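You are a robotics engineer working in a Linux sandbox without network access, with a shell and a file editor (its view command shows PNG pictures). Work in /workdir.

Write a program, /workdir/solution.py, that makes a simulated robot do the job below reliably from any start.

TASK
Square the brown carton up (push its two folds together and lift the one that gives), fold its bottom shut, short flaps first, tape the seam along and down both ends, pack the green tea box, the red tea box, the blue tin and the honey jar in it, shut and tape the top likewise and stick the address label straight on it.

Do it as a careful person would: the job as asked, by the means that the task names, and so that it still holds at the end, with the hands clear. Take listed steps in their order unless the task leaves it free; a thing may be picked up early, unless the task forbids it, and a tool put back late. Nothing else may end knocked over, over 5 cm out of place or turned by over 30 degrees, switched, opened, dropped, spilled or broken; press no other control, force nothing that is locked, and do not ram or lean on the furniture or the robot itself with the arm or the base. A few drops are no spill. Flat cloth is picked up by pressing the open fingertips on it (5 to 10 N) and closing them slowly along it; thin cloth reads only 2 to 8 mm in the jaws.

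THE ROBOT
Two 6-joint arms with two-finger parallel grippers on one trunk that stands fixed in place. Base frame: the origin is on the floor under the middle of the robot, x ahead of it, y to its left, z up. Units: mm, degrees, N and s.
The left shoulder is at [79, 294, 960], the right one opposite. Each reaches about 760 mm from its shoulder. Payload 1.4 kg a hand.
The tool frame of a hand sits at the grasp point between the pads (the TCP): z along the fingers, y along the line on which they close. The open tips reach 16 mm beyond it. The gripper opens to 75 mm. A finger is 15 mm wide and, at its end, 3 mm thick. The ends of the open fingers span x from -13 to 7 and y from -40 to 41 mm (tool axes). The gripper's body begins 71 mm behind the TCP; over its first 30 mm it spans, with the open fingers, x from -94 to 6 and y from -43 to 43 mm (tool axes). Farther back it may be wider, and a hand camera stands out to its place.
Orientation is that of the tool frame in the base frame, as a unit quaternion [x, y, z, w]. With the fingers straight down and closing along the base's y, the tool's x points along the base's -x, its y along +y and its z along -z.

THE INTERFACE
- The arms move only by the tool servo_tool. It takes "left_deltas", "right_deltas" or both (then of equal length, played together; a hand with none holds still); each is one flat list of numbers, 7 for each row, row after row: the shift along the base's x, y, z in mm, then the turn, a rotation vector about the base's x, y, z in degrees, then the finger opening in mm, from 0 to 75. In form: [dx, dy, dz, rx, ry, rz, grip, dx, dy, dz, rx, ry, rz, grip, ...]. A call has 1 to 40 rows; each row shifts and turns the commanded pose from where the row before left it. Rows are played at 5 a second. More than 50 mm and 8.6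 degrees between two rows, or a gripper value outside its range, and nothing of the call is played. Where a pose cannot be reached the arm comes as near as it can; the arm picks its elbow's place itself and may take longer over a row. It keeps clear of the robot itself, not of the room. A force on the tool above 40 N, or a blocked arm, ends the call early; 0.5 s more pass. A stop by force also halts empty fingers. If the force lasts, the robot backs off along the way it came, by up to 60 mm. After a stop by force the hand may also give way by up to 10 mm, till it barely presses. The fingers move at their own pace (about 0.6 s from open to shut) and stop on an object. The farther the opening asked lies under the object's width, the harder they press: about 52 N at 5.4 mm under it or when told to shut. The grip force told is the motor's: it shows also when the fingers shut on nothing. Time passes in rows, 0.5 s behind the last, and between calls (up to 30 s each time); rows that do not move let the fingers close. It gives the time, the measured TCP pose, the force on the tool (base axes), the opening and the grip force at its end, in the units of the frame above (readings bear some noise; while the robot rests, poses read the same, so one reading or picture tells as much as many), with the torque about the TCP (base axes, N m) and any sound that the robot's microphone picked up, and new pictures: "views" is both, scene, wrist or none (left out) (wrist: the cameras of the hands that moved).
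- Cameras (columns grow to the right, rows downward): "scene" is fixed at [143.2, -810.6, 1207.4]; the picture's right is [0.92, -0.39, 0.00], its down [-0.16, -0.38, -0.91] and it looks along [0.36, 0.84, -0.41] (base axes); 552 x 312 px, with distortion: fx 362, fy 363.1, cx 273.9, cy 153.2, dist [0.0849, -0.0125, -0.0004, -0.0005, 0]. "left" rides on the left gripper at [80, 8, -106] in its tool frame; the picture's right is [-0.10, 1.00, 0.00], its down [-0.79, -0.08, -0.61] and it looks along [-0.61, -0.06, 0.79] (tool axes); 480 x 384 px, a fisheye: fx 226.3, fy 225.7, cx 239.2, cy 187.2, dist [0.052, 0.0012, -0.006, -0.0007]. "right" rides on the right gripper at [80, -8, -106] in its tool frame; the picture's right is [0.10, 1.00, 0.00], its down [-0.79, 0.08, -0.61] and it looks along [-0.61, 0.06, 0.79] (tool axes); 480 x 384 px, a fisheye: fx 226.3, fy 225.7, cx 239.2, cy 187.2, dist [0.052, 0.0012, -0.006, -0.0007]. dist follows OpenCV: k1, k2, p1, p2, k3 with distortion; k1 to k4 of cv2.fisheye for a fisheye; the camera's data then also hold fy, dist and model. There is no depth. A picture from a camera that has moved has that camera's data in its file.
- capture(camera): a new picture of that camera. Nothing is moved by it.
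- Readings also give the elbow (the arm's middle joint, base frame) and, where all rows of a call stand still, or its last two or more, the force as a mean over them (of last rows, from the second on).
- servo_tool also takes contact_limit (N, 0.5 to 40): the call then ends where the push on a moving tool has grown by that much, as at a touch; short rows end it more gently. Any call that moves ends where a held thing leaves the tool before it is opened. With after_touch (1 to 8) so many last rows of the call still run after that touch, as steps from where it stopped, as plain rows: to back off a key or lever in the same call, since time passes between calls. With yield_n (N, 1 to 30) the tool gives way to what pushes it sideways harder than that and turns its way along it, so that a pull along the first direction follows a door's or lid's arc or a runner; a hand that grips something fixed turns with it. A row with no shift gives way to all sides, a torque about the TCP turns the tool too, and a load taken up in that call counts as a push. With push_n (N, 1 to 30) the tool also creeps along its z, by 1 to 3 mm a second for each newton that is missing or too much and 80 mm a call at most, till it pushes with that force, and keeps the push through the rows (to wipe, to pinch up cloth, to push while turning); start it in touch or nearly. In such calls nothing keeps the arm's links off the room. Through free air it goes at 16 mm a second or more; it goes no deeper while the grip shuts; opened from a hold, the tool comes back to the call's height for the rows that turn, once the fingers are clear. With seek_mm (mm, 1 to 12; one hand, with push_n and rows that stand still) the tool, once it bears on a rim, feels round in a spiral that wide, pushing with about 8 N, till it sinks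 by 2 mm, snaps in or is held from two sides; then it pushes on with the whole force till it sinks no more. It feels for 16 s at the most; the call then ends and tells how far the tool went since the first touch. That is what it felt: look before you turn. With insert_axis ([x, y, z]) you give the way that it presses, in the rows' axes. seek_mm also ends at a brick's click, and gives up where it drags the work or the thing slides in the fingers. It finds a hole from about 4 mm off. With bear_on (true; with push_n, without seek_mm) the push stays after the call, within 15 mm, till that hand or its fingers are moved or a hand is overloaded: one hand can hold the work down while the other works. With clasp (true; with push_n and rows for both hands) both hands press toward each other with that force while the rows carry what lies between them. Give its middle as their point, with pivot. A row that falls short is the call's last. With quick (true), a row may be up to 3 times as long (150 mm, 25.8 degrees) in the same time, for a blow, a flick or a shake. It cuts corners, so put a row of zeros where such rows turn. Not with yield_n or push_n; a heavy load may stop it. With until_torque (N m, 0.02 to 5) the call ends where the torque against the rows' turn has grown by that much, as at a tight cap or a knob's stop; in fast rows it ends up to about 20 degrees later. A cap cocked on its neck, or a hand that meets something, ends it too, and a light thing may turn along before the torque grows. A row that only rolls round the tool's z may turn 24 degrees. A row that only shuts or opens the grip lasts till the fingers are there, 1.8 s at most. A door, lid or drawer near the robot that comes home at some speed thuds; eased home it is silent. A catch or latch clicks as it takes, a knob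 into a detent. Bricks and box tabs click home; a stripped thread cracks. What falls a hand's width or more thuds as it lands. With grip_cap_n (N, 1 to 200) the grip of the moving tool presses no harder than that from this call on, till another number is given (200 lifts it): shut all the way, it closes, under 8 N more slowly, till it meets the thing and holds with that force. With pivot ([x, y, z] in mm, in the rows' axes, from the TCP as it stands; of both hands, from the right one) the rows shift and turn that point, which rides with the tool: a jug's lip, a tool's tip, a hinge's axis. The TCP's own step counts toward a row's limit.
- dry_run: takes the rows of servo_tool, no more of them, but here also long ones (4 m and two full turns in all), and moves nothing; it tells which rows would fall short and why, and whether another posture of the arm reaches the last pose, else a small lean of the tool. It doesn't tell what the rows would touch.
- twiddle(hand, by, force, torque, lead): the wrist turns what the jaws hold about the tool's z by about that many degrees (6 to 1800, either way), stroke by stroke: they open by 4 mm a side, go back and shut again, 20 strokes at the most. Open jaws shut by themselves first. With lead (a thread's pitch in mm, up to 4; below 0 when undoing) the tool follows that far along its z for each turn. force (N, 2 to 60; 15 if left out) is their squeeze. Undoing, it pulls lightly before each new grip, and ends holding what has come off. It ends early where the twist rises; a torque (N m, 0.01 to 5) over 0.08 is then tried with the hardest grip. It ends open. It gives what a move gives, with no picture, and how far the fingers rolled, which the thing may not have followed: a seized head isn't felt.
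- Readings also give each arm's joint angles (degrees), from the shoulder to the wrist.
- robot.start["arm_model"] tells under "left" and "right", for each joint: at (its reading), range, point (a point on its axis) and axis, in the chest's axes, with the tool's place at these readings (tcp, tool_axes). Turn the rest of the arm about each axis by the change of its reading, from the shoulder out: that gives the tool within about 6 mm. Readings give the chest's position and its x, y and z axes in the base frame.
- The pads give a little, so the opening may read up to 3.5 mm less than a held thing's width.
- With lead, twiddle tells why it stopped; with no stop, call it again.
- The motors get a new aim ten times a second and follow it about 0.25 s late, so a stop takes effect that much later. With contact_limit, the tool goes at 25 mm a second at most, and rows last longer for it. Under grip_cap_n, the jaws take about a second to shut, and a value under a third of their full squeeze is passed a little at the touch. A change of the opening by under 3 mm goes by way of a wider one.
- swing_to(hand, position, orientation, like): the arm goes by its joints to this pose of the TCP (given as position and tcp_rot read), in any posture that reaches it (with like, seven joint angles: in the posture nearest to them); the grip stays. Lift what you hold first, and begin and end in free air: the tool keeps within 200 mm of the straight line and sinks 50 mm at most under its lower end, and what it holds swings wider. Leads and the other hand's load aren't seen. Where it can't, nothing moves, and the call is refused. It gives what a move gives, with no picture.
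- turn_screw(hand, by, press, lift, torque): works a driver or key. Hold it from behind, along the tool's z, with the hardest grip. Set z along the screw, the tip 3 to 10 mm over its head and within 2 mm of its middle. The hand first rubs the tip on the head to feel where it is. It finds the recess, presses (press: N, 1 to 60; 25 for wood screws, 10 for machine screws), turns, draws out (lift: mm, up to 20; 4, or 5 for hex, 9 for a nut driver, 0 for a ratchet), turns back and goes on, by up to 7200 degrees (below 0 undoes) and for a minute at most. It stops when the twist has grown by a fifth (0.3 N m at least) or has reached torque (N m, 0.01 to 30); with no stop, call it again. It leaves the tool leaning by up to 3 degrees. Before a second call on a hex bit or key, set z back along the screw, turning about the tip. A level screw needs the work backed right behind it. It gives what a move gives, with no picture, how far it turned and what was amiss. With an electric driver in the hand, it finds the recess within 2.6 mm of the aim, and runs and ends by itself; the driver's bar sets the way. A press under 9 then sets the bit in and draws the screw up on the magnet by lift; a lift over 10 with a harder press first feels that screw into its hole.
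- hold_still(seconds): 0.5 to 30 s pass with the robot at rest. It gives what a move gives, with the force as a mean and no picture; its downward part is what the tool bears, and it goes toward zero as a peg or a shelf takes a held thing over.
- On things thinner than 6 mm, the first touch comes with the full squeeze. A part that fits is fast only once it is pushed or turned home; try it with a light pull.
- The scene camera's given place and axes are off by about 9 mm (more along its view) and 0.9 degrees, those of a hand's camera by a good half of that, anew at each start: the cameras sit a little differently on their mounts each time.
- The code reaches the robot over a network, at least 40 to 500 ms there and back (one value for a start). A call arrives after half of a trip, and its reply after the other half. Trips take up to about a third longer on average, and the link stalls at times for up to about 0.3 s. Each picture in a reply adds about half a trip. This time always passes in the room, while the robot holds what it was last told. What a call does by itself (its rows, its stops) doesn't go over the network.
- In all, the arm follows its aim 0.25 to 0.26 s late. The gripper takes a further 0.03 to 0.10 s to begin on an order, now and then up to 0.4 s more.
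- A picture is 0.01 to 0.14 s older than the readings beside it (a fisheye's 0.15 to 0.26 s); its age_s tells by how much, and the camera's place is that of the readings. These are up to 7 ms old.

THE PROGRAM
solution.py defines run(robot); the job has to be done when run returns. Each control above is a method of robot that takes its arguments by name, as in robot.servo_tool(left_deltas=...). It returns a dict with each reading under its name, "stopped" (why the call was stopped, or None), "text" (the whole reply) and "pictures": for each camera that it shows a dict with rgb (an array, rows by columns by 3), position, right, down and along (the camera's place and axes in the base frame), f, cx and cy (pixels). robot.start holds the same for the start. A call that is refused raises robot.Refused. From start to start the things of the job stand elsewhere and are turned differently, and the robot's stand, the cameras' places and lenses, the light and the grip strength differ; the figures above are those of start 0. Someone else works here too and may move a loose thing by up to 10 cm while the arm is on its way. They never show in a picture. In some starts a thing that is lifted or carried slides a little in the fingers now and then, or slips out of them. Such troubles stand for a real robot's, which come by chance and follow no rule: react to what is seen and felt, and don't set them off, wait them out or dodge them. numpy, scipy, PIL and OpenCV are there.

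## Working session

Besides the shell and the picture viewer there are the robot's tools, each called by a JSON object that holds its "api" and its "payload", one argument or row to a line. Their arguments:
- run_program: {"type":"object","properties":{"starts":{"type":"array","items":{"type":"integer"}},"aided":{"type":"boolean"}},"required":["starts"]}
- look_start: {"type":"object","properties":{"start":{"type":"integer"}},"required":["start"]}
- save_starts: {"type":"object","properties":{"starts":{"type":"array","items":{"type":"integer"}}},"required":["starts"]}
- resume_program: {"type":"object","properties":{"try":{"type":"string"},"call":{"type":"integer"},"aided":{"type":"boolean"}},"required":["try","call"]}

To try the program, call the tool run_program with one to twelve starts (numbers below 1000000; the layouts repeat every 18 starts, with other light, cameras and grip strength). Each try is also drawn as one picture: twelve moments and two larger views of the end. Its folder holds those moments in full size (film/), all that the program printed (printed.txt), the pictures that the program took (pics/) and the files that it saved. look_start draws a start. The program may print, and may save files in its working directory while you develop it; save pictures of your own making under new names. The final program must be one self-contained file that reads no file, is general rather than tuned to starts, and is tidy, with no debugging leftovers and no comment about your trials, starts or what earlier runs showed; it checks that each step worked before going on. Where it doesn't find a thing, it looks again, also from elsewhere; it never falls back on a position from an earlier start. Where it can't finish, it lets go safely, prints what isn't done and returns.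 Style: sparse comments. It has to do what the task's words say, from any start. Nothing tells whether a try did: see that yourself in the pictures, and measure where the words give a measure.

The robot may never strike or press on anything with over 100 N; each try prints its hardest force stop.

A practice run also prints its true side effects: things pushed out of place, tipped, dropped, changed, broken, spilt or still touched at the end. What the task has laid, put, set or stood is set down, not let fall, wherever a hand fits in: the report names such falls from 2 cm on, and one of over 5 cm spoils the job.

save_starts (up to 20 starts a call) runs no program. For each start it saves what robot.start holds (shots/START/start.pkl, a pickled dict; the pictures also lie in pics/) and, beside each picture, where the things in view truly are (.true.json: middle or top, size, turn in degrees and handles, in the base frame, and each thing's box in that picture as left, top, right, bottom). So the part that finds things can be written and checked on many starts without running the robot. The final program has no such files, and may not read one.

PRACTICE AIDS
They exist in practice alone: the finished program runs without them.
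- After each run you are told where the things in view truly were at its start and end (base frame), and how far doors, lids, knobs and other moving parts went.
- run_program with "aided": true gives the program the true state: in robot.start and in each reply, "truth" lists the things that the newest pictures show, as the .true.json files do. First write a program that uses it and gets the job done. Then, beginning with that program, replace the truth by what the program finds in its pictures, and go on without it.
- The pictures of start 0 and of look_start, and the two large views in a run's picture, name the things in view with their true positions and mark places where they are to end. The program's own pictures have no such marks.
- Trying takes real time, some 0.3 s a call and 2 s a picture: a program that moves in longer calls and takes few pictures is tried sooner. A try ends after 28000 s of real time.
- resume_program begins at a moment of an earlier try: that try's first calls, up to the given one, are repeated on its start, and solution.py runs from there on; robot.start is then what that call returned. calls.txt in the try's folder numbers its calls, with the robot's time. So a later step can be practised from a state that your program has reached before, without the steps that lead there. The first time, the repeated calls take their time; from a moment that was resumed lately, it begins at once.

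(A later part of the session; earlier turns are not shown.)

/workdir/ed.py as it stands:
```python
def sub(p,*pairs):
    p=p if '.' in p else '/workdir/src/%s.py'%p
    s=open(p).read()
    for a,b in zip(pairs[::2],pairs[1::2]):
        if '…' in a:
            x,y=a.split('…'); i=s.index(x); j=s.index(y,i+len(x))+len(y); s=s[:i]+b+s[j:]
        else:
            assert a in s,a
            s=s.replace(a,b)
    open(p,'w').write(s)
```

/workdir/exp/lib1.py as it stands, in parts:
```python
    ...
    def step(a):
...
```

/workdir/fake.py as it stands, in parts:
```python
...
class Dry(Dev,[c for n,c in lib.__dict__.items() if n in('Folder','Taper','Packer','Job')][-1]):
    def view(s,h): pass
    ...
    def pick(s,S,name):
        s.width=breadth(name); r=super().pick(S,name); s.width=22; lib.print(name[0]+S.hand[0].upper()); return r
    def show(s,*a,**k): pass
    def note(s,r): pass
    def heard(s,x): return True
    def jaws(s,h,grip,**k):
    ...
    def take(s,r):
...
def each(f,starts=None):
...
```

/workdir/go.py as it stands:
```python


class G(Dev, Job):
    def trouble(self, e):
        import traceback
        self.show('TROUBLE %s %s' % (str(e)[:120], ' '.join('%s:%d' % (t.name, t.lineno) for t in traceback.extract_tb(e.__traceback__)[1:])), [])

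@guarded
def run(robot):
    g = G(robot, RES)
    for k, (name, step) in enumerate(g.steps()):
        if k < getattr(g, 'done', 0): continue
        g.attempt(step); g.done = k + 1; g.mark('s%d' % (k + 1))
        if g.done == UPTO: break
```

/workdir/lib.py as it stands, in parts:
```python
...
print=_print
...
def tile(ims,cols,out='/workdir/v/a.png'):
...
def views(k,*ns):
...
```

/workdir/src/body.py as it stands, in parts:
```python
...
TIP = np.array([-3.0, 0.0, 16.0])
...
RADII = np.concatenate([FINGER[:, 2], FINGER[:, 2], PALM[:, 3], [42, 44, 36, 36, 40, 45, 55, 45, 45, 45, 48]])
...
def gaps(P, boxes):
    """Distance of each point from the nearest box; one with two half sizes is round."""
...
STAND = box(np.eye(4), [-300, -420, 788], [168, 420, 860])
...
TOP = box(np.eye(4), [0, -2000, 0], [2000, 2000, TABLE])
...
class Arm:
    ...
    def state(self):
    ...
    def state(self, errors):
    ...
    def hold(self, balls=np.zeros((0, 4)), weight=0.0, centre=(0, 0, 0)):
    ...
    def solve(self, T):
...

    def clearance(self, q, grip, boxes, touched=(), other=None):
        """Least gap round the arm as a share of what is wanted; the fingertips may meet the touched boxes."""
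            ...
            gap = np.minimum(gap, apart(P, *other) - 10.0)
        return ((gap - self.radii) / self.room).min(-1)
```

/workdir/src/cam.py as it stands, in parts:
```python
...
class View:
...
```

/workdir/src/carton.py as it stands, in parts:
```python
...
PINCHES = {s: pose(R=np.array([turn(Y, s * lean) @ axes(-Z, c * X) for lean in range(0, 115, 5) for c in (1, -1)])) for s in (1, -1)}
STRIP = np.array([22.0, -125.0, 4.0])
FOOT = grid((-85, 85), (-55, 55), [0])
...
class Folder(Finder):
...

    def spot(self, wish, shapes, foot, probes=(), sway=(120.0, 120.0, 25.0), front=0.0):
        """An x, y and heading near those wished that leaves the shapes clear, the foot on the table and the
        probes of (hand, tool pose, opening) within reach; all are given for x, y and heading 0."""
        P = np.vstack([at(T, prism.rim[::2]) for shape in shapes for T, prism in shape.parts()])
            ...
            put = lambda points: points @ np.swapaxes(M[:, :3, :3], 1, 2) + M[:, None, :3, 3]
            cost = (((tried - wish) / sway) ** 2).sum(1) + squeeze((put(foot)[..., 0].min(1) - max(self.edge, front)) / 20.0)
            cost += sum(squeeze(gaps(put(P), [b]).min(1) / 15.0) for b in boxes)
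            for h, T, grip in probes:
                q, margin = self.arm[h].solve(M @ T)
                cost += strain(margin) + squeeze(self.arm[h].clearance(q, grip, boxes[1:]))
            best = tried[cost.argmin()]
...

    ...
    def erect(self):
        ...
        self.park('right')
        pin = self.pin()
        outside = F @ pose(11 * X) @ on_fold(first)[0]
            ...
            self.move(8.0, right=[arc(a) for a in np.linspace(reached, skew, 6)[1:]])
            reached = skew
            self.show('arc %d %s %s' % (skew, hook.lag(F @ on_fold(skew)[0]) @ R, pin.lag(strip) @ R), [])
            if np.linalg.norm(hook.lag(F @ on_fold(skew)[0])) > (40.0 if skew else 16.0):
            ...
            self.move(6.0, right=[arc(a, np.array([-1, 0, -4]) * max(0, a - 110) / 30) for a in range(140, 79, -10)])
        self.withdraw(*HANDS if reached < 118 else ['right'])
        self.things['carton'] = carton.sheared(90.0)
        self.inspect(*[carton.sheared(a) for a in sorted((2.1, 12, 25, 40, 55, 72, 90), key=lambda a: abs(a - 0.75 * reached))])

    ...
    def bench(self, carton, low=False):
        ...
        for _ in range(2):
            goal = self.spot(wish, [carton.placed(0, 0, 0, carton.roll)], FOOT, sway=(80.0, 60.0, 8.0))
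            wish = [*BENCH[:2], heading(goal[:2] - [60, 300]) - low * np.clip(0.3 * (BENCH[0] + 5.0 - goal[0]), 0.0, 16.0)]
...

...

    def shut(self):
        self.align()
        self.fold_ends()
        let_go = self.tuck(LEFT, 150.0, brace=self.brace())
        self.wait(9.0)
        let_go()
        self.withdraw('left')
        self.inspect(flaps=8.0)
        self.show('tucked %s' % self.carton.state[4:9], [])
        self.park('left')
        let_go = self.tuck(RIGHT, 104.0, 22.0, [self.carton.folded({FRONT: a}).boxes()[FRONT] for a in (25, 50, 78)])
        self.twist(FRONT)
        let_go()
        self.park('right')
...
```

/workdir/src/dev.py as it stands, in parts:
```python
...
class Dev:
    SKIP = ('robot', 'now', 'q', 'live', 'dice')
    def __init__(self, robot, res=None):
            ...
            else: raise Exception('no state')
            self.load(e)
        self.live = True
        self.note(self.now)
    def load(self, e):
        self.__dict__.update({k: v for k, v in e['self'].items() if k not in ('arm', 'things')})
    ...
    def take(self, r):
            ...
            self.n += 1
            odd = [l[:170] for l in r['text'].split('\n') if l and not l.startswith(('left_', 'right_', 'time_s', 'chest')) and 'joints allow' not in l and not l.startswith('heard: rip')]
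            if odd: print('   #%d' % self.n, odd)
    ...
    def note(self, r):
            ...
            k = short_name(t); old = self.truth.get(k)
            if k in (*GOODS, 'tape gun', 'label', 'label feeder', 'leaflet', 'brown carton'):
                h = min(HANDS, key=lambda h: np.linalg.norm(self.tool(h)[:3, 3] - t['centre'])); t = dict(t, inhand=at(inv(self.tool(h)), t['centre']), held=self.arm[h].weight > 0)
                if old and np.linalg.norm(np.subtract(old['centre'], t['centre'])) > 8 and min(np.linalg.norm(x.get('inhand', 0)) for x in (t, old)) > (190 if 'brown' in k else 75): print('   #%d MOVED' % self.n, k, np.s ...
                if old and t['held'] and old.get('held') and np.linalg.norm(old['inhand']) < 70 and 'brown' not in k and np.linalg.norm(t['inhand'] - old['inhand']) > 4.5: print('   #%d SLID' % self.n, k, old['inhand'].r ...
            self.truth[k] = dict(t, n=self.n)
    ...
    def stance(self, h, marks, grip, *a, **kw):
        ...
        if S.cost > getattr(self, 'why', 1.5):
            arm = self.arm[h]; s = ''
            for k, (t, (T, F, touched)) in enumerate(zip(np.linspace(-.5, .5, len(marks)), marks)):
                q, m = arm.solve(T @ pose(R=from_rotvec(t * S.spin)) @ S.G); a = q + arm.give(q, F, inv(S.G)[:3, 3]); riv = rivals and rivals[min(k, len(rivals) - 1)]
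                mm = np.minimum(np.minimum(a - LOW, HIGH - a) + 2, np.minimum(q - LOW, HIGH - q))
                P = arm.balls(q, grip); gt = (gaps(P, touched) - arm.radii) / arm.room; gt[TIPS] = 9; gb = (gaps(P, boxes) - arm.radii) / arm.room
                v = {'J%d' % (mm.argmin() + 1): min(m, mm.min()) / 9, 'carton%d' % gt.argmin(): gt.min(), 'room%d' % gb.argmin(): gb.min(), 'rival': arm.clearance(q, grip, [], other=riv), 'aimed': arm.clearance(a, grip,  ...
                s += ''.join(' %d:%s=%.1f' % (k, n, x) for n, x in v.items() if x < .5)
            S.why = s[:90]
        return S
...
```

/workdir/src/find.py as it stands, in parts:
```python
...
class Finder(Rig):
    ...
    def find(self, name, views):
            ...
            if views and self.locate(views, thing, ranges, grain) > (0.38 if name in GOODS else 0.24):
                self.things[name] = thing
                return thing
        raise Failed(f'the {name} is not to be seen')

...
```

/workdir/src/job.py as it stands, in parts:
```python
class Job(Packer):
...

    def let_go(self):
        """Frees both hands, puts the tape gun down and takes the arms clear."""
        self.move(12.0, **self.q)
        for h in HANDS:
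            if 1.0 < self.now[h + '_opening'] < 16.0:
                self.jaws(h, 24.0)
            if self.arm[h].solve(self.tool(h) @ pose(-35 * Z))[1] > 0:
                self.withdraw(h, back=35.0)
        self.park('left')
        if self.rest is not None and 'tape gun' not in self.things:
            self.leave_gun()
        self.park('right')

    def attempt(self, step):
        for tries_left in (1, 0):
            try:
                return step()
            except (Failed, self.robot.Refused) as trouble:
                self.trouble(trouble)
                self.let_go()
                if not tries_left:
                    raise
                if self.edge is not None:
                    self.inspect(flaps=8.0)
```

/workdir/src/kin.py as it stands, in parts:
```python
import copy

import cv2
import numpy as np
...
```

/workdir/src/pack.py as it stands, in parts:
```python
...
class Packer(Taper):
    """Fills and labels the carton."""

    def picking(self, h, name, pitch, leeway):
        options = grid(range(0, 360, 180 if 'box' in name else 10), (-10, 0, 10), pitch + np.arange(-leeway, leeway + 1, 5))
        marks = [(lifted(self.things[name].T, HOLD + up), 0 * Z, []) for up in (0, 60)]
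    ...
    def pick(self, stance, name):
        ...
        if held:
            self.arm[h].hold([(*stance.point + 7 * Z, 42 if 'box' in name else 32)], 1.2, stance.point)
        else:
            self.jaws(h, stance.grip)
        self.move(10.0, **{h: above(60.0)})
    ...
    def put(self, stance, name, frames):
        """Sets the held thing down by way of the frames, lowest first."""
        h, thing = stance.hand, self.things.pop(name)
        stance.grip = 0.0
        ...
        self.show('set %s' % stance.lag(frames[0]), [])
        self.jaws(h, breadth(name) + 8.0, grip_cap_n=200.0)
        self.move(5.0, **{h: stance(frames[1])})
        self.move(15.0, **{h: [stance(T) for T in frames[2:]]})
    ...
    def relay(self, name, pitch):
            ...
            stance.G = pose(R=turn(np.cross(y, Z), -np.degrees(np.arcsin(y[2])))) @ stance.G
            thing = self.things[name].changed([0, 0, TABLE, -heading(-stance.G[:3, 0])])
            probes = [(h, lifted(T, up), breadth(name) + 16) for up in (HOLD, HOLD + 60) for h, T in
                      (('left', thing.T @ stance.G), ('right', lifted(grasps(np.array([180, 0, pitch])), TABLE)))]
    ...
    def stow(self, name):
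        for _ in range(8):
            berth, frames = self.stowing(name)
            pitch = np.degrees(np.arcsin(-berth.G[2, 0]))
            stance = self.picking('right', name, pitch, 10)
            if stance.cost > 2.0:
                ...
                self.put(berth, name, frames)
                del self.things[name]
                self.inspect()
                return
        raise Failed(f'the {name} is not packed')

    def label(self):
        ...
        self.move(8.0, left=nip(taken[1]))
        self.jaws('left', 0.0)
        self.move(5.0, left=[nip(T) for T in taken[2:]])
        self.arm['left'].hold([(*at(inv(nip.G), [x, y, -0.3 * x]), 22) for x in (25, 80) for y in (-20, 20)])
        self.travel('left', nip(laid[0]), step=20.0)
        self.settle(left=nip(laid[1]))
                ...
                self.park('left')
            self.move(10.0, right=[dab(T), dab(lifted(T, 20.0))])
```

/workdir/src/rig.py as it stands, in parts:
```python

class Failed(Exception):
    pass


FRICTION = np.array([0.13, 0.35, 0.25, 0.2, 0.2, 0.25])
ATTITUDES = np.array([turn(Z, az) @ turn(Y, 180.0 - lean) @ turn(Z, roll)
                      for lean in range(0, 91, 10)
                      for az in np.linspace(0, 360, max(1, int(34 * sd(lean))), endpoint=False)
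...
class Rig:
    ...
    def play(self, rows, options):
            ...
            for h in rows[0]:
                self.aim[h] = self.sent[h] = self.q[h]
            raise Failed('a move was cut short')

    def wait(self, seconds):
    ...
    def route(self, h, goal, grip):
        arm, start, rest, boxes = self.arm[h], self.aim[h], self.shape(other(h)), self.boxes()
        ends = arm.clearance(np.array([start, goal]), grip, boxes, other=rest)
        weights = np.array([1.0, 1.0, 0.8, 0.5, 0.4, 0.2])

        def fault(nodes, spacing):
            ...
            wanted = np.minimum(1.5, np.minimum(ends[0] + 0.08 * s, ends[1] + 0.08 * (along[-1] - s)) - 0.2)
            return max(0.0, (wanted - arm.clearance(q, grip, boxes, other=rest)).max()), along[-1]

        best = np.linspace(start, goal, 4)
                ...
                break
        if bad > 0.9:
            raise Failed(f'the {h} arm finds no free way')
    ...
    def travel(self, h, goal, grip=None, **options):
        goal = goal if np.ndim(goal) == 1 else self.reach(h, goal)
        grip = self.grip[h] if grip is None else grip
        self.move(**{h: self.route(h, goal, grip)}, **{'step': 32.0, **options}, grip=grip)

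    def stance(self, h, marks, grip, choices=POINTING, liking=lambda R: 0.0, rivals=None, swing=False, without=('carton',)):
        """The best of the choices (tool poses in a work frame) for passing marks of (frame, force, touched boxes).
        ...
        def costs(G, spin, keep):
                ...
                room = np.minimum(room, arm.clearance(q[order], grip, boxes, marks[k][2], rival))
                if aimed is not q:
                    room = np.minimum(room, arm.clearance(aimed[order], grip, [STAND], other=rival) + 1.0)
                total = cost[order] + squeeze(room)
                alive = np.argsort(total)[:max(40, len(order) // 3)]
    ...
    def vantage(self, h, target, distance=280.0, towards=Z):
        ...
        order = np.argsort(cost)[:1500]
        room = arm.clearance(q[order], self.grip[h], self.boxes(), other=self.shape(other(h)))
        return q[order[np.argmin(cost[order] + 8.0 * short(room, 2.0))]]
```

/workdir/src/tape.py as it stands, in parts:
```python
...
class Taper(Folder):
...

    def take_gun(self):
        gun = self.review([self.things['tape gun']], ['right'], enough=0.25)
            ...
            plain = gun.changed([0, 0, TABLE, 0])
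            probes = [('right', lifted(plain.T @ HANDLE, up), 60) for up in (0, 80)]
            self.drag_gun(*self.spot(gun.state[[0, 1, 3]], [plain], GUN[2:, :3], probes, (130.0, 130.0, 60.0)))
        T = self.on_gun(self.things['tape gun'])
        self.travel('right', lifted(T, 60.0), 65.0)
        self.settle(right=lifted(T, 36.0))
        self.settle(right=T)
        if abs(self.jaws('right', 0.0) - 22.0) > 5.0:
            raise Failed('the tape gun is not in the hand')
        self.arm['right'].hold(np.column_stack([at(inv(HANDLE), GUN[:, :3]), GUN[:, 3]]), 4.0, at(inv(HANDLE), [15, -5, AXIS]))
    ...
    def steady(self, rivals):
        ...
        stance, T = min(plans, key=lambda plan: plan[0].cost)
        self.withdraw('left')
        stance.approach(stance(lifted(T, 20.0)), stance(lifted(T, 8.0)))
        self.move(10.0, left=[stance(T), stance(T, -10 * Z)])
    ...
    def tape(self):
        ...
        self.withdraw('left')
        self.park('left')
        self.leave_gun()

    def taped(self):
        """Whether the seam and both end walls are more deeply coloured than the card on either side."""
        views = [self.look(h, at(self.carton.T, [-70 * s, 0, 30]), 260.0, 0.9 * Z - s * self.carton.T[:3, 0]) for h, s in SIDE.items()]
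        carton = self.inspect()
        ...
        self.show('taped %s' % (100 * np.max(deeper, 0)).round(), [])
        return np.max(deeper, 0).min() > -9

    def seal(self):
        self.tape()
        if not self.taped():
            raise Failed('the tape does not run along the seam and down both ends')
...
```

```bash
cd /workdir; cat runs/060*/out.txt | cut -c1-330
```

```text
free [429.1 340.2 800.2] [-0.2 -0.4 -0.3 0.5 0.2 -0.2] None ["left joints allow a turn about the tool's z of: [110.0, -130.0]"] 13.0
cut [427.1 336 743.1] [0 0 0 0 0 0] stopped in row 16 (left hand): the force on the tool passed its limit at 43 N (the readings are from after the stop); the commanded pose is now the measured one ["left joints allow a turn about the tool's z of: [110.0, -130.0]", 'stops so far: 1, the hardest at 43 N', 'stopped in row 16 (left 
wait [432.1 336.8 743.2] [-0.1 0 0.1 -1.3 -0.1 0 ] None ['stops so far: 1, the hardest at 43 N'] 19.2
up [431.6 344.7 824.5] [-0.3 0.4 1.8 -3 0.2 -0.2] None ["left joints allow a turn about the tool's z of: [110.0, -130.0]", 'stops so far: 1, the hardest at 43 N'] 21.1
swing [431.9 344.5 824 ] [0 0.1 0 -0.1 -0.1 0 ] None ['stops so far: 1, the hardest at 43 N'] 22.3
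free [428.4 340.2 799.3] [-0.3 -0.5 0.1 0.1 0 -0.3] None ["left joints allow a turn about the tool's z of: [110.0, -130.0]", 'stops so far: 1, the hardest at 43 N'] 23.8
cut [428.4 340.2 799.3] [-0.3 -0.5 0.1 0.1 0 -0.3] None ["left joints allow a turn about the tool's z of: [110.0, -130.0]", 'stops so far: 1, the hardest at 43 N'] 23.8
wait [428.4 340.2 799.3] [-0.3 -0.5 0.1 0.1 0 -0.3] None ['stops so far: 1, the hardest at 43 N'] 25.8
up [430 339.7 830.7] [-0.2 0.2 0.3 -0.2 0 -0.2] None ["left joints allow a turn about the tool's z of: [110.0, -130.0]", 'stops so far: 1, the hardest at 43 N'] 27.3
swing [429.5 340.3 830.7] [-0.1 0 0 0.1 0 0 ] None ['stops so far: 1, the hardest at 43 N'] 28.5
free [430 339.5 800.3] [-0.1 -0.4 -0.3 0.3 -0.2 -0 ] None ["left joints allow a turn about the tool's z of: [110.0, -130.0]", 'stops so far: 1, the hardest at 43 N'] 29.9
cut [426.6 338.3 742.7] [0 0 0 0 0 0] stopped in row 16 (left hand): the force on the tool passed its limit at 44 N (the readings are from after the stop); the commanded pose is now the measured one ["left joints allow a turn about the tool's z of: [110.0, -130.0]", 'stops so far: 2, the hardest at 44 N', 'stopped in row 16 (lef
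swing [426.5 338.3 743.3] [0 -0.1 0 0.1 0 0 ] None ['stops so far: 2, the hardest at 44 N'] 35.2
wait [426.5 338.3 743.3] [0 -0.1 0 0.1 0 0 ] None ['stops so far: 2, the hardest at 44 N'] 37.2
up [430.1 340.7 830 ] [-0 0.4 0.2 -0.2 -0.2 0.2] None ["left joints allow a turn about the tool's z of: [110.0, -130.0]", 'stops so far: 2, the hardest at 44 N'] 39.1
swing [430 340.1 829.3] [0.1 0.1 0 0 0 0 ] None ['stops so far: 2, the hardest at 44 N'] 40.3
free [429.5 339.9 799.3] [-0.1 -0.3 -0.2 0.2 -0.1 -0 ] None ["left joints allow a turn about the tool's z of: [110.0, -130.0]", 'stops so far: 2, the hardest at 44 N'] 41.9
cut [429.5 339.9 799.3] [-0.1 -0.3 -0.2 0.2 -0.1 -0 ] None ["left joints allow a turn about the tool's z of: [110.0, -130.0]", 'stops so far: 2, the hardest at 44 N'] 41.9
swing [429.5 339.9 799.6] [-0.1 -0.4 -0.1 0.1 -0.1 -0 ] None ['stops so far: 2, the hardest at 44 N'] 43.0
wait [429.5 339.9 799.6] [-0.1 -0.4 -0.1 0.1 -0.1 -0 ] None ['stops so far: 2, the hardest at 44 N'] 45.0
up [431.6 340.9 832.4] [-0.2 0.2 -0.1 0 -0.1 -0.1] None ["left joints allow a turn about the tool's z of: [110.0, -130.0]", 'stops so far: 2, the hardest at 44 N'] 46.4
swing [431.6 340.2 832.4] [0.1 0 0 0 0 0 ] None ['stops so far: 2, the hardest at 44 N'] 47.7
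```

```bash
cd /workdir && cat > t.py <<'EOF'
from ed import sub
sub('kin','import copy\n','import copy\nfrom contextlib import suppress\n')
sub('body','touched=(), other=None):','touched=(), other=None, wanted=None):',
'''        return ((gap - self.radii) / self.room).min(-1)''','''        return ((gap - self.radii) / (wanted or self.room)).min(-1)

    def leeway(self, q, grip):
        """Like clearance, for the gap that the robot itself reckons it has to its stand."""
        P = at(inv(self.base), self.balls(q - self.offset, grip))[..., :len(RADII), :]
        return (gaps(P, [STAND]) - RADII).min(-1) / 8.0''')
sub('rig','''                self.aim[h] = self.sent[h] = self.q[h]
            raise Failed('a move was cut short')
''','''                self.relax(h)
            raise Failed('a move was cut short')

    def relax(self, h):
        """Aims the arm at where it is."""
        self.aim[h] = self.sent[h] = self.q[h]
        T = chain(h, self.q[h])[0]
        with suppress(self.robot.Refused):
            self.take(self.robot.swing_to(hand=h, position=T[:3, 3].tolist(), orientation=Rot.from_matrix(T[:3, :3]).as_quat().tolist()))
''',
'''        ends = arm.clearance(np.array([start, goal]), grip, boxes, other=rest)
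''','''        room = lambda q: arm.clearance(q, grip, boxes, other=rest, wanted=16.0)
        ends = room(np.array([start, goal]))
''',
'''- 0.2)
            return max(0.0, (wanted - arm.clearance(q, grip, boxes, other=rest)).max()), along[-1]''','''- 0.15)
            return max(0.0, ((wanted - room(q)) / np.maximum(wanted, 0.5)).max()), along[-1]''',
'if bad > 0.9:','if bad > 0.8:',
'''        grip = self.grip[h] if grip is None else grip
        self.move(**{h: self.route''','''        grip = self.grip[h] if grip is None else grip
        if grip < self.grip[h] - 8.0:
            self.move(grip=grip, **{h: self.aim[h]})
        self.move(**{h: self.route''',
'''                if aimed is not q:
                    room = np.minimum(room, arm.clearance(aimed[order], grip, [STAND], other=rival) + 1.0)
''','''                room = np.minimum(room, arm.leeway(aimed[order], grip))
                if aimed is not q and rival:
                    room = np.minimum(room, arm.clearance(aimed[order], grip, [], other=rival) + 1.0)
''',
'other=self.shape(other(h)))\n        return q[order','other=self.shape(other(h)), wanted=18.0)\n        return q[order',
'8.0 * short(room, 2.0)','12.0 * short(room, 2.0)')
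sub('carton',"PINS = tips(…\n","PINS = tips([turn(Y, -lean) @ turn(X, tilt) @ axes(-Z, -X) for tilt in (27, 31) for lean in range(10, 51, 8)])\n",
'STRIP = np.array([22.0,','STRIP = np.array([-20.0,',
'probes of (hand, tool pose, opening) within reach','probes of (hand, tool poses to choose from, opening) within reach',
'''                q, margin = self.arm[h].solve(M @ T)
                cost += strain(margin) + squeeze(self.arm[h].clearance(q, grip, boxes[1:]))''','''                q, margin = self.arm[h].solve(M[:, None] @ T)
                room = np.minimum(self.arm[h].clearance(q, grip, boxes), self.arm[h].leeway(q, grip))
                cost += (strain(margin) + squeeze(room)).min(1)''',
', front=0.0):','):','max(self.edge, front)) / 20.0)','self.edge - 8.0) / 12.0)',
'''        probes = [('left', F @…front=270.0)''','''        probes = [('left', F @ pose(STRIP) @ PINS[:6], 0), ('right', F @ pose(14 * X) @ on_fold(0)[0] @ HOOKS[:3], 75)]
        goal = self.spot(carton.place[:3], [flat, flat.sheared(60), flat.sheared(130)], at(F, [STRIP]), probes)''',
'''    def pin(self):…        return stance
''','''    def pin(self, stance, strip):
        """Sets the left fingertip on the strip by which the lower layer's flap outreaches the upper one's."""
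        def aims(y, z, force=0.0):
            T = strip @ pose([0, y, z], turn(X, 0.7 * min(y, 0.0)))
            return stance(T, -force * Z)

        felt = lambda: -stance.lag(strip) @ strip[:3, 1:3]
        top = 0.0 if self.carton.state[SKEW] > 25.0 else BOARD + (STRIP[0] + LENGTH / 2) * sd(self.carton.state[SKEW])
        stance.approach(aims(-10, top + 25), aims(-10, top + 12))
        self.move(6.0, left=[aims(10, top + 12), aims(10, top), aims(10, top, 8)])
        edge, level, height = 0.0, felt()[1] - min(top, 6.8), 2.0
        self.move(8.0, left=[self.q['left'], aims(10, top + 12)])
        for _ in range(4):
            self.move(8.0, left=[self.q['left'], aims(edge - 10, level + height + 8)])
            self.settle(left=aims(edge - 9, level + height))
            self.move(3.0, left=[aims(edge + 2, level + height), aims(edge + 5, level - 3)])
            self.move(6.0, left=aims(edge + 6, level, 8))
            y, z = felt() - [0, level]
            self.show('pin %.1f %.1f %.1f' % (level, y, z), [])
            if -1.7 < z < 3.2:
                break
            edge, height = (y + 2, height + 1.5) if z < 0.0 else (y - 2, height - 2.0)
        return lambda: self.move(8.0, left=[aims(0, level), aims(-9, level + 6), aims(-10, level + 25)])
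''',
'''        hook = self.stance('right', [(F…without=('carton', 'table'))''','''        pin = self.stance('left', [(strip, 0 * Z, [TOP]), (strip, R[:, 1] - 8 * Z, [TOP])], 0, PINS,
                          lambda R: R[:, 0, 2] ** 2 - R[:, 1, 2], without=('carton', 'table'))
        hook = self.stance('right', [(F @ pose(8 * X) @ on_fold(a)[0], -2 * R[:, 0], []) for a in (0, 30, 60, 90, 125)], 75, HOOKS,
                           lambda R: np.abs(R[:, 1, 2]), pin.shapes([(strip, 0, 0)]), without=('carton', 'table'))''',
'pin = self.pin()','unpin = self.pin(pin, strip)',
'''            self.withdraw('left')
            self.things['carton'] = carton.sheared(reached)''','''            unpin()''',
'''            reached = skew
''','''            reached, self.things['carton'] = skew, carton.sheared(max(skew, 2.1))
''',
'''        self.withdraw(*HANDS if reached < 118 else ['right'])
''','''        if reached < 118:
            unpin()
        self.withdraw('right')
''')
sub('dev',"and 'brown' not in k and np","and k in GOODS and np","and 'joints allow' not in l","and 'joints allow' not in l and 'stops so far' not in l","'label feeder', 'leaflet', 'brown carton')","'label feeder')")
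sub('go.py',"self.show('TROUBLE %s %s' % (str(e)[:120],","print('#%d TROUBLE %s %s' % (self.n, str(e)[:120],","[1:])), [])","[1:])))")
EOF
python3 t.py; cat > t2.py <<'EOF'
from fake import *
def f(g):
    a=g.carton.place[:3]; g.make_room(); lib.print((g.carton.place[:3]-a).round()); c=g.carton
    P=np.vstack([at(T,p.rim) for s in (c,c.sheared(135)) for T,p in s.parts()]); lib.print(*['%s%.0f'%(t.name[:3],x) for t in g.others('carton') for x in [gaps(P,t.boxes()).min()] if x<10]); g.erect()
each(f)
EOF
python3 t2.py
```

```text
0 cpu12 t152 [22. 25. -6.]; 
1 cpu12 t125 [0. 0. 0.]; 
2 cpu12 t159 [ 49. -25. -9.]; 
3 cpu12 t150 [ 18. 26. -13.]; ; erect r 3.6 0:room31=-0.0
4 cpu19 t160 [ 63. -16. -26.]; ; pin l 10.0 0:room42=0.4 1:room42=0.4
5 cpu12 t148 [ -2. -27. 3.]; 
6 cpu12 t148 [65. 0. -2.]; 
7 cpu11 t153 [ -4. -34. 0.]; 
8 cpu12 t157 [ 65. -29. -4.]; 
9 cpu13 t167 [ -2. -7. -12.]; lab-2 tap5; pin l 13.4 1:aimed=0.4; erect r 2.2
10 cpu13 t158 [ 29. -38. -6.]; ; pin l 2.9
11 cpu12 t174 [ 2. -36. -8.]; lab6
12 cpu16 t155 [ 63. -22. -4.]; ; pin l 7.3
13 cpu10 t147 [-32. -11. 4.]; 
14 cpu11 t159 [ 5. -13. -2.]; 
15 cpu10 t157 [-16. -5. 1.]; 
16 cpu8 t154 [-16. 7. 1.]; 
17 cpu9 t127 [0. 0. 0.]; 
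```

```bash
cd /workdir && cat > t.py <<'EOF'
from ed import sub
sub('carton','for h, T, grip in probes:','for h, T, grip, force in probes:',
'''                q, margin = self.arm[h].solve(M[:, None] @ T)
                room = np.minimum(self.arm[h].clearance(q, grip, boxes), self.arm[h].leeway(q, grip))
''','''                arm = self.arm[h]
                q, margin = arm.solve(M[:, None] @ T)
                aimed = q + arm.give(q, M[:, None, :3, :3] @ force, TIP)
                room = np.minimum(arm.clearance(q, grip, boxes), arm.leeway(aimed, grip))
''','choose from, opening) within','choose from, opening, force) within',
'PINS[:6], 0)','PINS[:6], 0, PINNING)','HOOKS[:3], 75)','HOOKS[:3], 75, 0 * Z)',
'FOOT =','PINNING = np.array([0.0, 2.0, -7.5])\nFOOT =',
'R[:, 1] - 8 * Z','R @ PINNING',
'''            T = strip @ pose([0, y, z], turn(X, 0.7 * min(y, 0.0)))
            return stance(T, -force * Z)''','''            return stance(strip @ pose([0, y, z], turn(X, 0.7 * min(y, 0.0))), force * strip[:3, :3] @ PINNING)''',
'aims(10, top, 8)','aims(10, top, 1)','aims(edge + 6, level, 8)','aims(edge, level, 1)')
sub('tape','up), 60) for','up)[None], 60, 0 * Z) for')
sub('pack','lifted(T, up), breadth(name) + 16) for','lifted(T, up)[None], breadth(name) + 16, 0 * Z) for')
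sub('dev',"'aimed': arm.clearance(a, grip, [STAND], other=riv) + 1}","'aimed': arm.clearance(a, grip, [], other=riv) + 1, 'lee': arm.leeway(a, grip)}")
sub('t2.py','g.erect()','lib.print(at(ground(c),STRIP).round()); g.erect()')
EOF
python3 t.py; python3 t2.py 2 3 4 9 10 11 12
```

```text
2 cpu10 t158 [ 41. -26. -10.]; ; [ 274. -190. 744.]
3 cpu11 t148 [ 18. 26. -13.]; ; [ 332. -109. 744.]; erect r 3.6 0:room31=-0.0
4 cpu10 t150 [ 74. 14. -26.]; gre-1 lea5; [276. -88. 744.]
9 cpu11 t162 [-14. 5. -21.]; lab0 tap10 lea3; [ 270. -237. 744.]
10 cpu11 t156 [ 41. -32. -6.]; ; [ 285. -179. 744.]
11 cpu10 t169 [ 2. -36. -8.]; lab6; [ 413. -256. 744.]
12 cpu7 t156 [ 76. -20. -5.]; ; [ 285. -200. 744.]
```

```bash
cd /workdir && cat > t.py <<'EOF'
from ed import sub
sub('carton',"        pin = self.stance('left', [(strip, 0…(strip, 0, 0)]), without=('carton', 'table'))",
'''        marks = [(F @ pose(8 * X) @ on_fold(a)[0], -2 * R[:, 0], []) for a in (0, 30, 60, 90, 125)]
        hook = self.stance('right', marks, 75, HOOKS, lambda R: np.abs(R[:, 1, 2]), without=('carton', 'table'))
        pin = self.stance('left', [(strip, 0 * Z, [TOP]), (strip, R @ PINNING, [TOP])], 0, PINS,
                          lambda R: R[:, 0, 2] ** 2 - R[:, 1, 2], hook.shapes(marks)[-1:], without=('carton', 'table'))''')
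sub('carton','''        def aims(y, z, force=0.0):''','''        self.show('att %s' % (100 * stance.G[:3, 2]).round(), [])
        def aims(y, z, force=0.0):''')
EOF
python3 t.py; python3 t2.py 0 2 3 4 5 8 9 13 17; ./mk 58 3
```

```text
0 cpu12 t155 [22. 25. -6.]; ; [333. -96. 744.]
2 cpu12 t158 [ 41. -26. -10.]; ; [ 274. -190. 744.]
3 cpu11 t156 [ 18. 26. -13.]; ; [ 332. -109. 744.]
4 cpu11 t150 [ 74. 14. -26.]; gre-1 lea5; [276. -88. 744.]
5 cpu10 t150 [ -2. -27. 3.]; ; [307. -69. 744.]
8 cpu10 t156 [ 65. -29. -4.]; ; [ 385. -126. 744.]
9 cpu11 t162 [-14. 5. -21.]; lab0 tap10 lea3; [ 270. -237. 744.]
13 cpu10 t149 [-32. -11. 4.]; ; [360. -50. 744.]
17 cpu3 t127 [0. 0. 0.]; ; [ 320. -189. 744.]
08:13:33
```

```bash
cd /workdir && cat > t.py <<'EOF'
from lib import *
V=[v for v in views((58,7),*range(244,251),*range(551,558))]; print([(v.n,v.arm.hand) for v in V])
tile([np.uint8(np.clip(v.rgb,0,255))[:280,60:420] for v in V],4)
EOF
python3 t.py
```

```text
[(247, 'left'), (249, 'right'), (554, 'left'), (556, 'right')]
```

View /workdir/v/a.png

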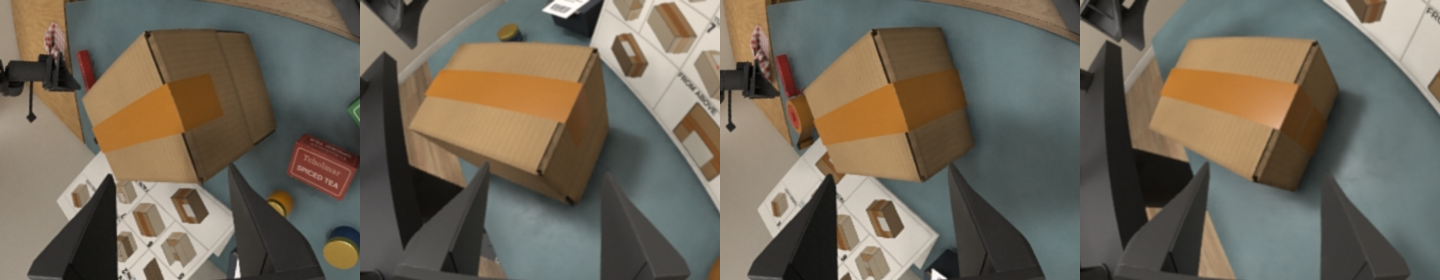

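```bash
cd /workdir && cat > t.py <<'EOF'
from ed import sub
sub('carton','''    def shut(self):…flaps=8.0)
        self.show('tucked''','''    def shut(self):
        flap = lambda k: self.carton.state[5 + k]
        self.align()
        if min(flap(LEFT), flap(RIGHT)) < 30.0:
            self.fold_ends()
        for _ in range(3):
            if flap(LEFT) < 84.0:
                let_go = self.tuck(LEFT, 150.0, brace=self.brace())
                self.wait(9.0)
                let_go()
                self.withdraw('left')
                self.inspect(flaps=8.0)
        self.show('tucked''',
'''        self.park('left')
        let_go = self.tuck(RIGHT…flaps=8.0)''','''        if flap(FRONT) < 28.0:
            self.park('left')
            let_go = self.tuck(RIGHT, 104.0, 22.0, [self.carton.folded({FRONT: a}).boxes()[FRONT] for a in (25, 50, 78)])
            self.twist(FRONT)
            let_go()
        self.park('right')
        self.twist(BACK)
        self.inspect(flaps=8.0)
        if min(flap(FRONT), flap(BACK)) < 28.0 or min(flap(LEFT), flap(RIGHT)) < 72.0:
            raise Failed('the flaps do not stay folded')

    def reinspect(self):
        """Looks at the carton when its walls or flaps may have sprung back."""
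        carton = self.carton
        if carton.roll and carton.state[5:].max() < 45.0:
            return self.inspect(carton, *[carton.sheared(a) for a in SKEWS])
        changes = [{LEFT: a, RIGHT: a} for a in (20, 45)] + [{k: a} for k in range(4) for a in (0, 25, 45, 70)]
        return self.inspect(carton, *map(carton.folded, changes + [{FRONT: 45, BACK: 45}]), flaps=8.0)''',
'sorted((2.1, 12, 25, 40, 55, 72, 90), key','sorted(SKEWS, key','FOOT =','SKEWS = (2.1, 12, 25, 40, 55, 72, 90)\nFOOT =')
sub('tape','''        T = self.on_gun(self.things['tape gun'])
        self.travel('right', lifted(T, 60.0), 65.0)
''','''        T = self.on_gun(self.things['tape gun'])
        self.travel('right', lifted(T, 60.0), 65.0)
        if doubts and not self.unmoved('right', 'tape gun', 0.25):
            self.show('GUNMOVED', [])
            return self.take_gun(doubts - 1)
''','def take_gun(self):','def take_gun(self, doubts=2):',
'''    def taped(self):''','''    def taped(self, steep):''','0.9 * Z - s','steep * Z - s','.min() > -9','.min() > 0.05',
'if not self.taped():','if not any(map(self.taped, (0.7, 0.3))):')
sub('pack','''    """Fills and labels the carton."""
''','''    """Fills and labels the carton."""

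    load = None
''',
'''1.2, stance.point)
''','''1.2, stance.point)
            self.load = stance, self.things.pop(name)
''',
'h, thing = stance.hand, self.things.pop(name)','h = stance.hand',
'''        self.jaws(h, breadth(name) + 8.0, grip_cap_n=200.0)
''','''        if not self.holds(h):
            raise Failed(f'the {name} has slipped')
        self.jaws(h, breadth(name) + 8.0, grip_cap_n=200.0)
        self.load = None
''','''[2:]]})
        self.things[name] = thing
''','''[2:]]})

    def holds(self, h):
        return self.now[h + '_opening'] > 16.0

    def put_back(self):
        """Returns what was picked up to its place; if it has slipped, it lies somewhere under the hand."""
        stance, thing = self.load
        h = stance.hand
        if self.holds(h):
            self.put(stance, thing.name, [lifted(thing.T, HOLD + up) for up in (0, 25, 65)])
        else:
            thing.state[:2] = self.tool(h)[:2, 3]
            self.arm[h].hold()
            self.jaws(h, 0.0, grip_cap_n=200.0)
        self.things[thing.name], self.load = thing, None
''',
'''            thing = self.things[name].changed([0, 0''','''            thing = self.load[1].changed([0, 0''',
'''        for _ in range(8):
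            berth''','''        for _ in range(8):
            if name not in self.things:
                return self.inspect()
            berth''',
'''                del self.things[name]
                self.inspect()
                return
''','',
'''        self.jaws('left', 0.0)
        self.move(5.0, left=[nip(T) for T in taken[2:]])
''','''        self.jaws('left', 0.0)
        self.move(5.0, left=[nip(T) for T in taken[2:]], views='wrist', rest=2)
        self.view('left'); self.show('nip %.2f' % self.now['left_opening'], [])
''',
'''dab(lifted(T, 20.0))])''','''dab(lifted(T, 20.0))])
        label = self.review([Thing('label', [*at(carton.T, [0, -26, LID + 1]), carton.state[3]])], ['right'])
        self.show('label %s %.1f' % (at(inv(carton.T), label.state[:3]), label.state[3] - carton.state[3]), [])
        if abs(wrap(label.state[3] - self.inspect().state[3], 90.0)) > 8.0:
            raise Unfinished('the label is crooked')''')
sub('rig','''class Failed(Exception):
    pass
''','''class Failed(Exception):
    """A step did not work and may be tried again."""


class Unfinished(Exception):
    """A step cannot be made good."""
''')
sub('job','''    def let_go(self):…flaps=8.0)''','''    def let_go(self):
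        """Frees both hands, puts down what they hold and takes the arms clear."""
        troubles = (Failed, self.robot.Refused)
        if self.load:
            self.put_back()
        for h in HANDS:
            with suppress(*troubles):
                self.move(12.0, **{h: self.q[h]})
            if 1.0 < self.now[h + '_opening'] < 16.0:
                self.jaws(h, 24.0)
            with suppress(*troubles):
                self.withdraw(h, back=35.0)
        with suppress(*troubles):
            self.park('left')
        if self.rest is not None and 'tape gun' not in self.things:
            self.leave_gun()
        self.park('right', 'left')

    def attempt(self, step):
        for tries_left in (2, 1, 0):
            try:
                if tries_left < 2 and self.edge is not None:
                    self.reinspect()
                return step()
            except (Failed, self.robot.Refused) as trouble:
                self.trouble(trouble)
                self.let_go()
                if not tries_left:
                    raise''')
sub('dev',"def load(self, e):","def restore(self, e):","self.load(e)","self.restore(e)","'live', 'dice')","'live', 'dice', 'load')")
sub('fake.py',"    def heard(s,x)","    def holds(s,h): return True\n    def taped(s,x): return True\n    def heard(s,x)")
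EOF
python3 t.py; cat > t2.py <<'EOF'
from fake import *
def f(g):
    for n,s in g.steps()[1:]: s()
each(f)
EOF
python3 t2.py 4 9 11 15; ./mk 0 14
```

```text
4 cpu80 t1149 gR; rL; rR; put r 3.0 0:carton49=0.1 1:carton15=0.3; bR; put r 1.5 0:carton49=0.4; hL; hR; put r 3.6 0:carton49=-0.0 1:carton31=0.1; twist l 2.1 4:J4=0.5 4:carton25=0.5; steady l 4.1 0:carton20=0.5 1:carton20=0.5 2:carton20=0.5 3:carton20=0.5 3:rival=0.1 4:carton20=0.5 4:; FAIL the left arm cannot reach [438. -63. 861.] seal:167 tape:147
9 cpu90 t1275 deed r 1.5 5:J4=0.5; deed l 3.9 4:room48=0.3 5:room48=-0.1 5:lee=0.3 6:room48=-0.1 6:lee=0.3; gL; gR; rR; put r 3.0 0:carton49=0.1 1:carton14=0.3; bR; hR; put r 3.2 0:carton49=0.0 1:carton31=0.1; steady l 12.4 2:rival=0.3 3:rival=-0.8 3:aimed=-0.9 4:rival=-1.0 4:aimed=-0.9 5:rival=-0.9 5:aimed=-0.1; label l 5.9 2:room48=-0.0 2:lee=-0.1 3:J4=0.4 3:room48=-0.0 3:lee=-0.0
11 cpu44 t545 deed l 4.1 0:carton31=0.1 0:room48=-0.1 1:carton31=0.1 2:carton31=0.1 3:carton31=0.1 4:carton31=0.1; FAIL the right arm cannot reach [ 572. -348. 861.] turn_over:10 roll:213 deed:82 aims:78
15 cpu63 t1272 gR; rL; rR; put r 2.9 0:carton49=0.1 1:carton15=0.3; bR; hR; put r 2.3 0:carton32=0.2 1:carton32=0.2
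08:17:03
```

```bash
cd /workdir && sed -i "s/lib.print(name\[0\]+S.hand\[0\].upper()); //" fake.py && sed -i 's/S.why = s\[:90\]/S.why = " ".join(sorted({w.split(":")[1].split("=")[0][:4]: w for w in sorted(s.split(), key=lambda w: -float(w.split("=")[1]))}.values()))/' src/dev.py && cat > t2.py <<'EOF'
from fake import *
def f(g):
    g.why=2.5
    for k,(n,s) in enumerate(g.steps()[1:]):
        if k in (5,6,7,8): del g.things[GOODS[k-5]]; continue
        s()
        if k in (2,9): lib.print(g.carton.place[:3].round())
each(f)
EOF
python3 t2.py
```

```text
Still running in the background as job /tmp/bash_jobs.1000/543e8a6f66c8 (pid 10040).
```

```bash
sleep 60; while [ ! -f /tmp/bash_jobs.1000/543e8a6f66c8/rc ]; do sleep 5; done; cat /tmp/bash_jobs.1000/543e8a6f66c8/stdout | sed 's/\. / /g; s/\.\]/]/g' | cut -c1-420
```

```text
0 cpu67 t966 [ 429 -170 -52]; [ 429 -170 -52]
1 cpu60 t906 [ 412 -170 -53]; [ 412 -170 -53]
2 cpu74 t977 [ 412 -170 -53]; [ 412 -170 -53]
3 cpu68 t946 [ 443 -170 -51]; [ 443 -170 -51]
4 cpu77 t903 [ 379 -169 -56]; [ 388 -168 -68]; steady l 4.1 4:aimed=0.3 4:rival=-0.0 6:carton20=0.5; FAIL the left arm cannot reach [438 -63 861] seal:167 tape:147
5 cpu76 t995 [ 412 -170 -53]; [ 412 -170 -53]
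6 cpu66 t942 [ 412 -170 -53]; [ 412 -170 -53]
7 cpu69 t999 [ 415 -184 -53]; [ 412 -170 -55]
8 cpu46 t518 [ 496 -170 -48]; FAIL the right arm cannot reach [ 591 -279 827] turn_over:10 roll:213 deed:85 aims:78
9 cpu99 t1041 [ 328 -213 -60]; deed l 3.9 6:lee=0.3 6:room48=-0.1; [ 346 -250 -77]; steady l 12.4 4:aimed=-0.9 4:rival=-1.0; label l 5.9 2:lee=-0.1 3:J4=0.4 3:room48=-0.0
10 cpu74 t951 [ 410 -170 -53]; [ 412 -170 -53]
11 cpu42 t545 deed l 4.1 0:room48=-0.1 6:carton31=0.1; [ 490 -233 -48]; FAIL the right arm cannot reach [ 572 -348 861] turn_over:10 roll:213 deed:82 aims:78
12 cpu76 t962 [ 416 -172 -53]; [ 418 -171 -53]
13 cpu77 t948 [ 434 -170 -52]; [ 434 -170 -52]
14 cpu70 t965 [ 423 -170 -53]; [ 423 -170 -53]
15 cpu73 t1040 [ 412 -170 -53]; [ 412 -170 -53]
16 cpu74 t945 [ 426 -176 -53]; [ 426 -176 -53]
17 cpu61 t982 [ 412 -170 -53]; [ 412 -170 -53]
```

```bash
cd /workdir && cat > t.py <<'EOF'
from lib import *
V=views((58,7),563,565)
tile([cv2.resize(np.uint8(np.clip(v.rgb*1.5,0,255))[20:200,140:340],None,fx=2,fy=2,interpolation=cv2.INTER_CUBIC) for v in V],4)
EOF
python3 t.py
```

```text
(no output)
```

View /workdir/v/a.png

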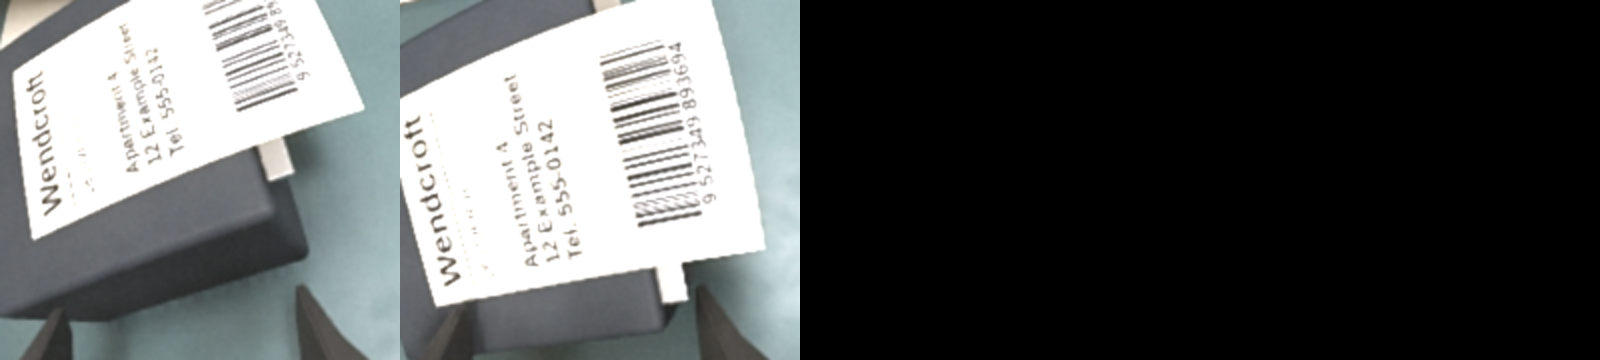

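```bash
cd /workdir && cat > t.py <<'EOF'
from ed import sub
sub('pack','(-45, 0, 0), (-85, 0, 8), (-90, 0, 70)','(-32, 0, 1), (-48, 0, 28), (-50, 0, 75)')
sub('carton','FOOT = grid((-85, 85), (-55, 55), [0])','FOOT = grid((-75, 75), (-42, 42), [0])',
'''            marks = [(frame(h, c, 0.0), SIDE[h] * force * c.T[:3, 0], c.boxes() + [TOP]) for c in stages]
''','''            marks = [(frame(h, c, 0.0), SIDE[h] * force * c.T[:3, 0], c.boxes() + [TOP]) for c in stages]
            for k in (0, -1):
                marks[k] = frame(h, stages[k], 18.0), 0 * Z, marks[k][2]
''',
'def align(self):','def align(self, low):','self.bench(self.carton, self.carton.closed)','self.bench(self.carton, low)',
'        self.align()','        self.align(self.carton.closed)')
sub('job','self.align()','self.align(False)')
sub('tape','''        self.tape()
''','''        self.align(False)
        self.tape()
''')
EOF
python3 t.py; python3 t2.py 4 8 9 11 | sed 's/\. / /g; s/\.\]/]/g'
```

```text
4 cpu86 t1072 [ 379 -169 -56]; deed l 4.1 6:lee=-0.1 6:room30=-0.0; [ 388 -168 -68]
8 cpu73 t958 [ 477 -170 -51]; [ 477 -170 -51]
9 cpu97 t1092 [ 328 -213 -60]; deed l 5.3 0:lee=-0.3 0:room48=-0.1; deed l 11.8 0:room13=-0.8 6:lee=-0.9; [ 346 -250 -78]
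11 cpu84 t1133 deed l 3.3 0:room48=0.0 5:carton31=0.1; [ 458 -221 -53]; [ 460 -170 -50]
```

```bash
cd /workdir && python3 - <<'EOF'
from ed import sub
sub('carton','sway=(80.0, 60.0, 8.0)','sway=(60.0, 90.0, 8.0)')
sub('t2.py','if k in (2,9): lib.print(g.carton.place[:3].round())','if k in (0,1,2,4,9,10): lib.print(k,g.carton.place[:3].round())')
EOF
python3 t2.py 4 8 9 11 | sed 's/\. / /g; s/\.\]/]/g'
```

```text
4 cpu100 t1088 0 [ 397 -126 -98]; 1 [ 365 -161 -56]; 2 [ 380 -163 -55]; deed l 3.0 6:lee=0.2 6:room48=0.2; 4 [ 379 -162 -55]; twist l 2.5 4:J4=0.3 4:carton25=0.5; 9 [ 388 -160 -67]; 10 [ 379 -162 -55]
8 cpu83 t948 0 [ 511 -143 -88]; 1 [ 478 -170 -50]; 2 [ 478 -170 -50]; 4 [ 478 -170 -50]; 9 [ 478 -170 -50]; 10 [ 478 -170 -50]
9 cpu93 t1117 0 [ 386 -288 -105]; deed l 2.6 0:room48=0.1 5:carton6=0.3; 1 [ 376 -290 -59]; 2 [ 387 -258 -59]; 4 [ 386 -260 -59]; 9 [ 390 -266 -69]; 10 [ 386 -260 -59]
11 cpu83 t1110 0 [ 536 -284 -94]; deed l 3.3 0:room48=0.0 5:carton31=0.1; 1 [ 471 -236 -53]; 2 [ 458 -220 -53]; 4 [ 471 -238 -54]; 9 [ 460 -170 -50]; 10 [ 460 -170 -50]
```

```bash
cd /workdir && ./mk 0 14
```

```text
08:34:30
```

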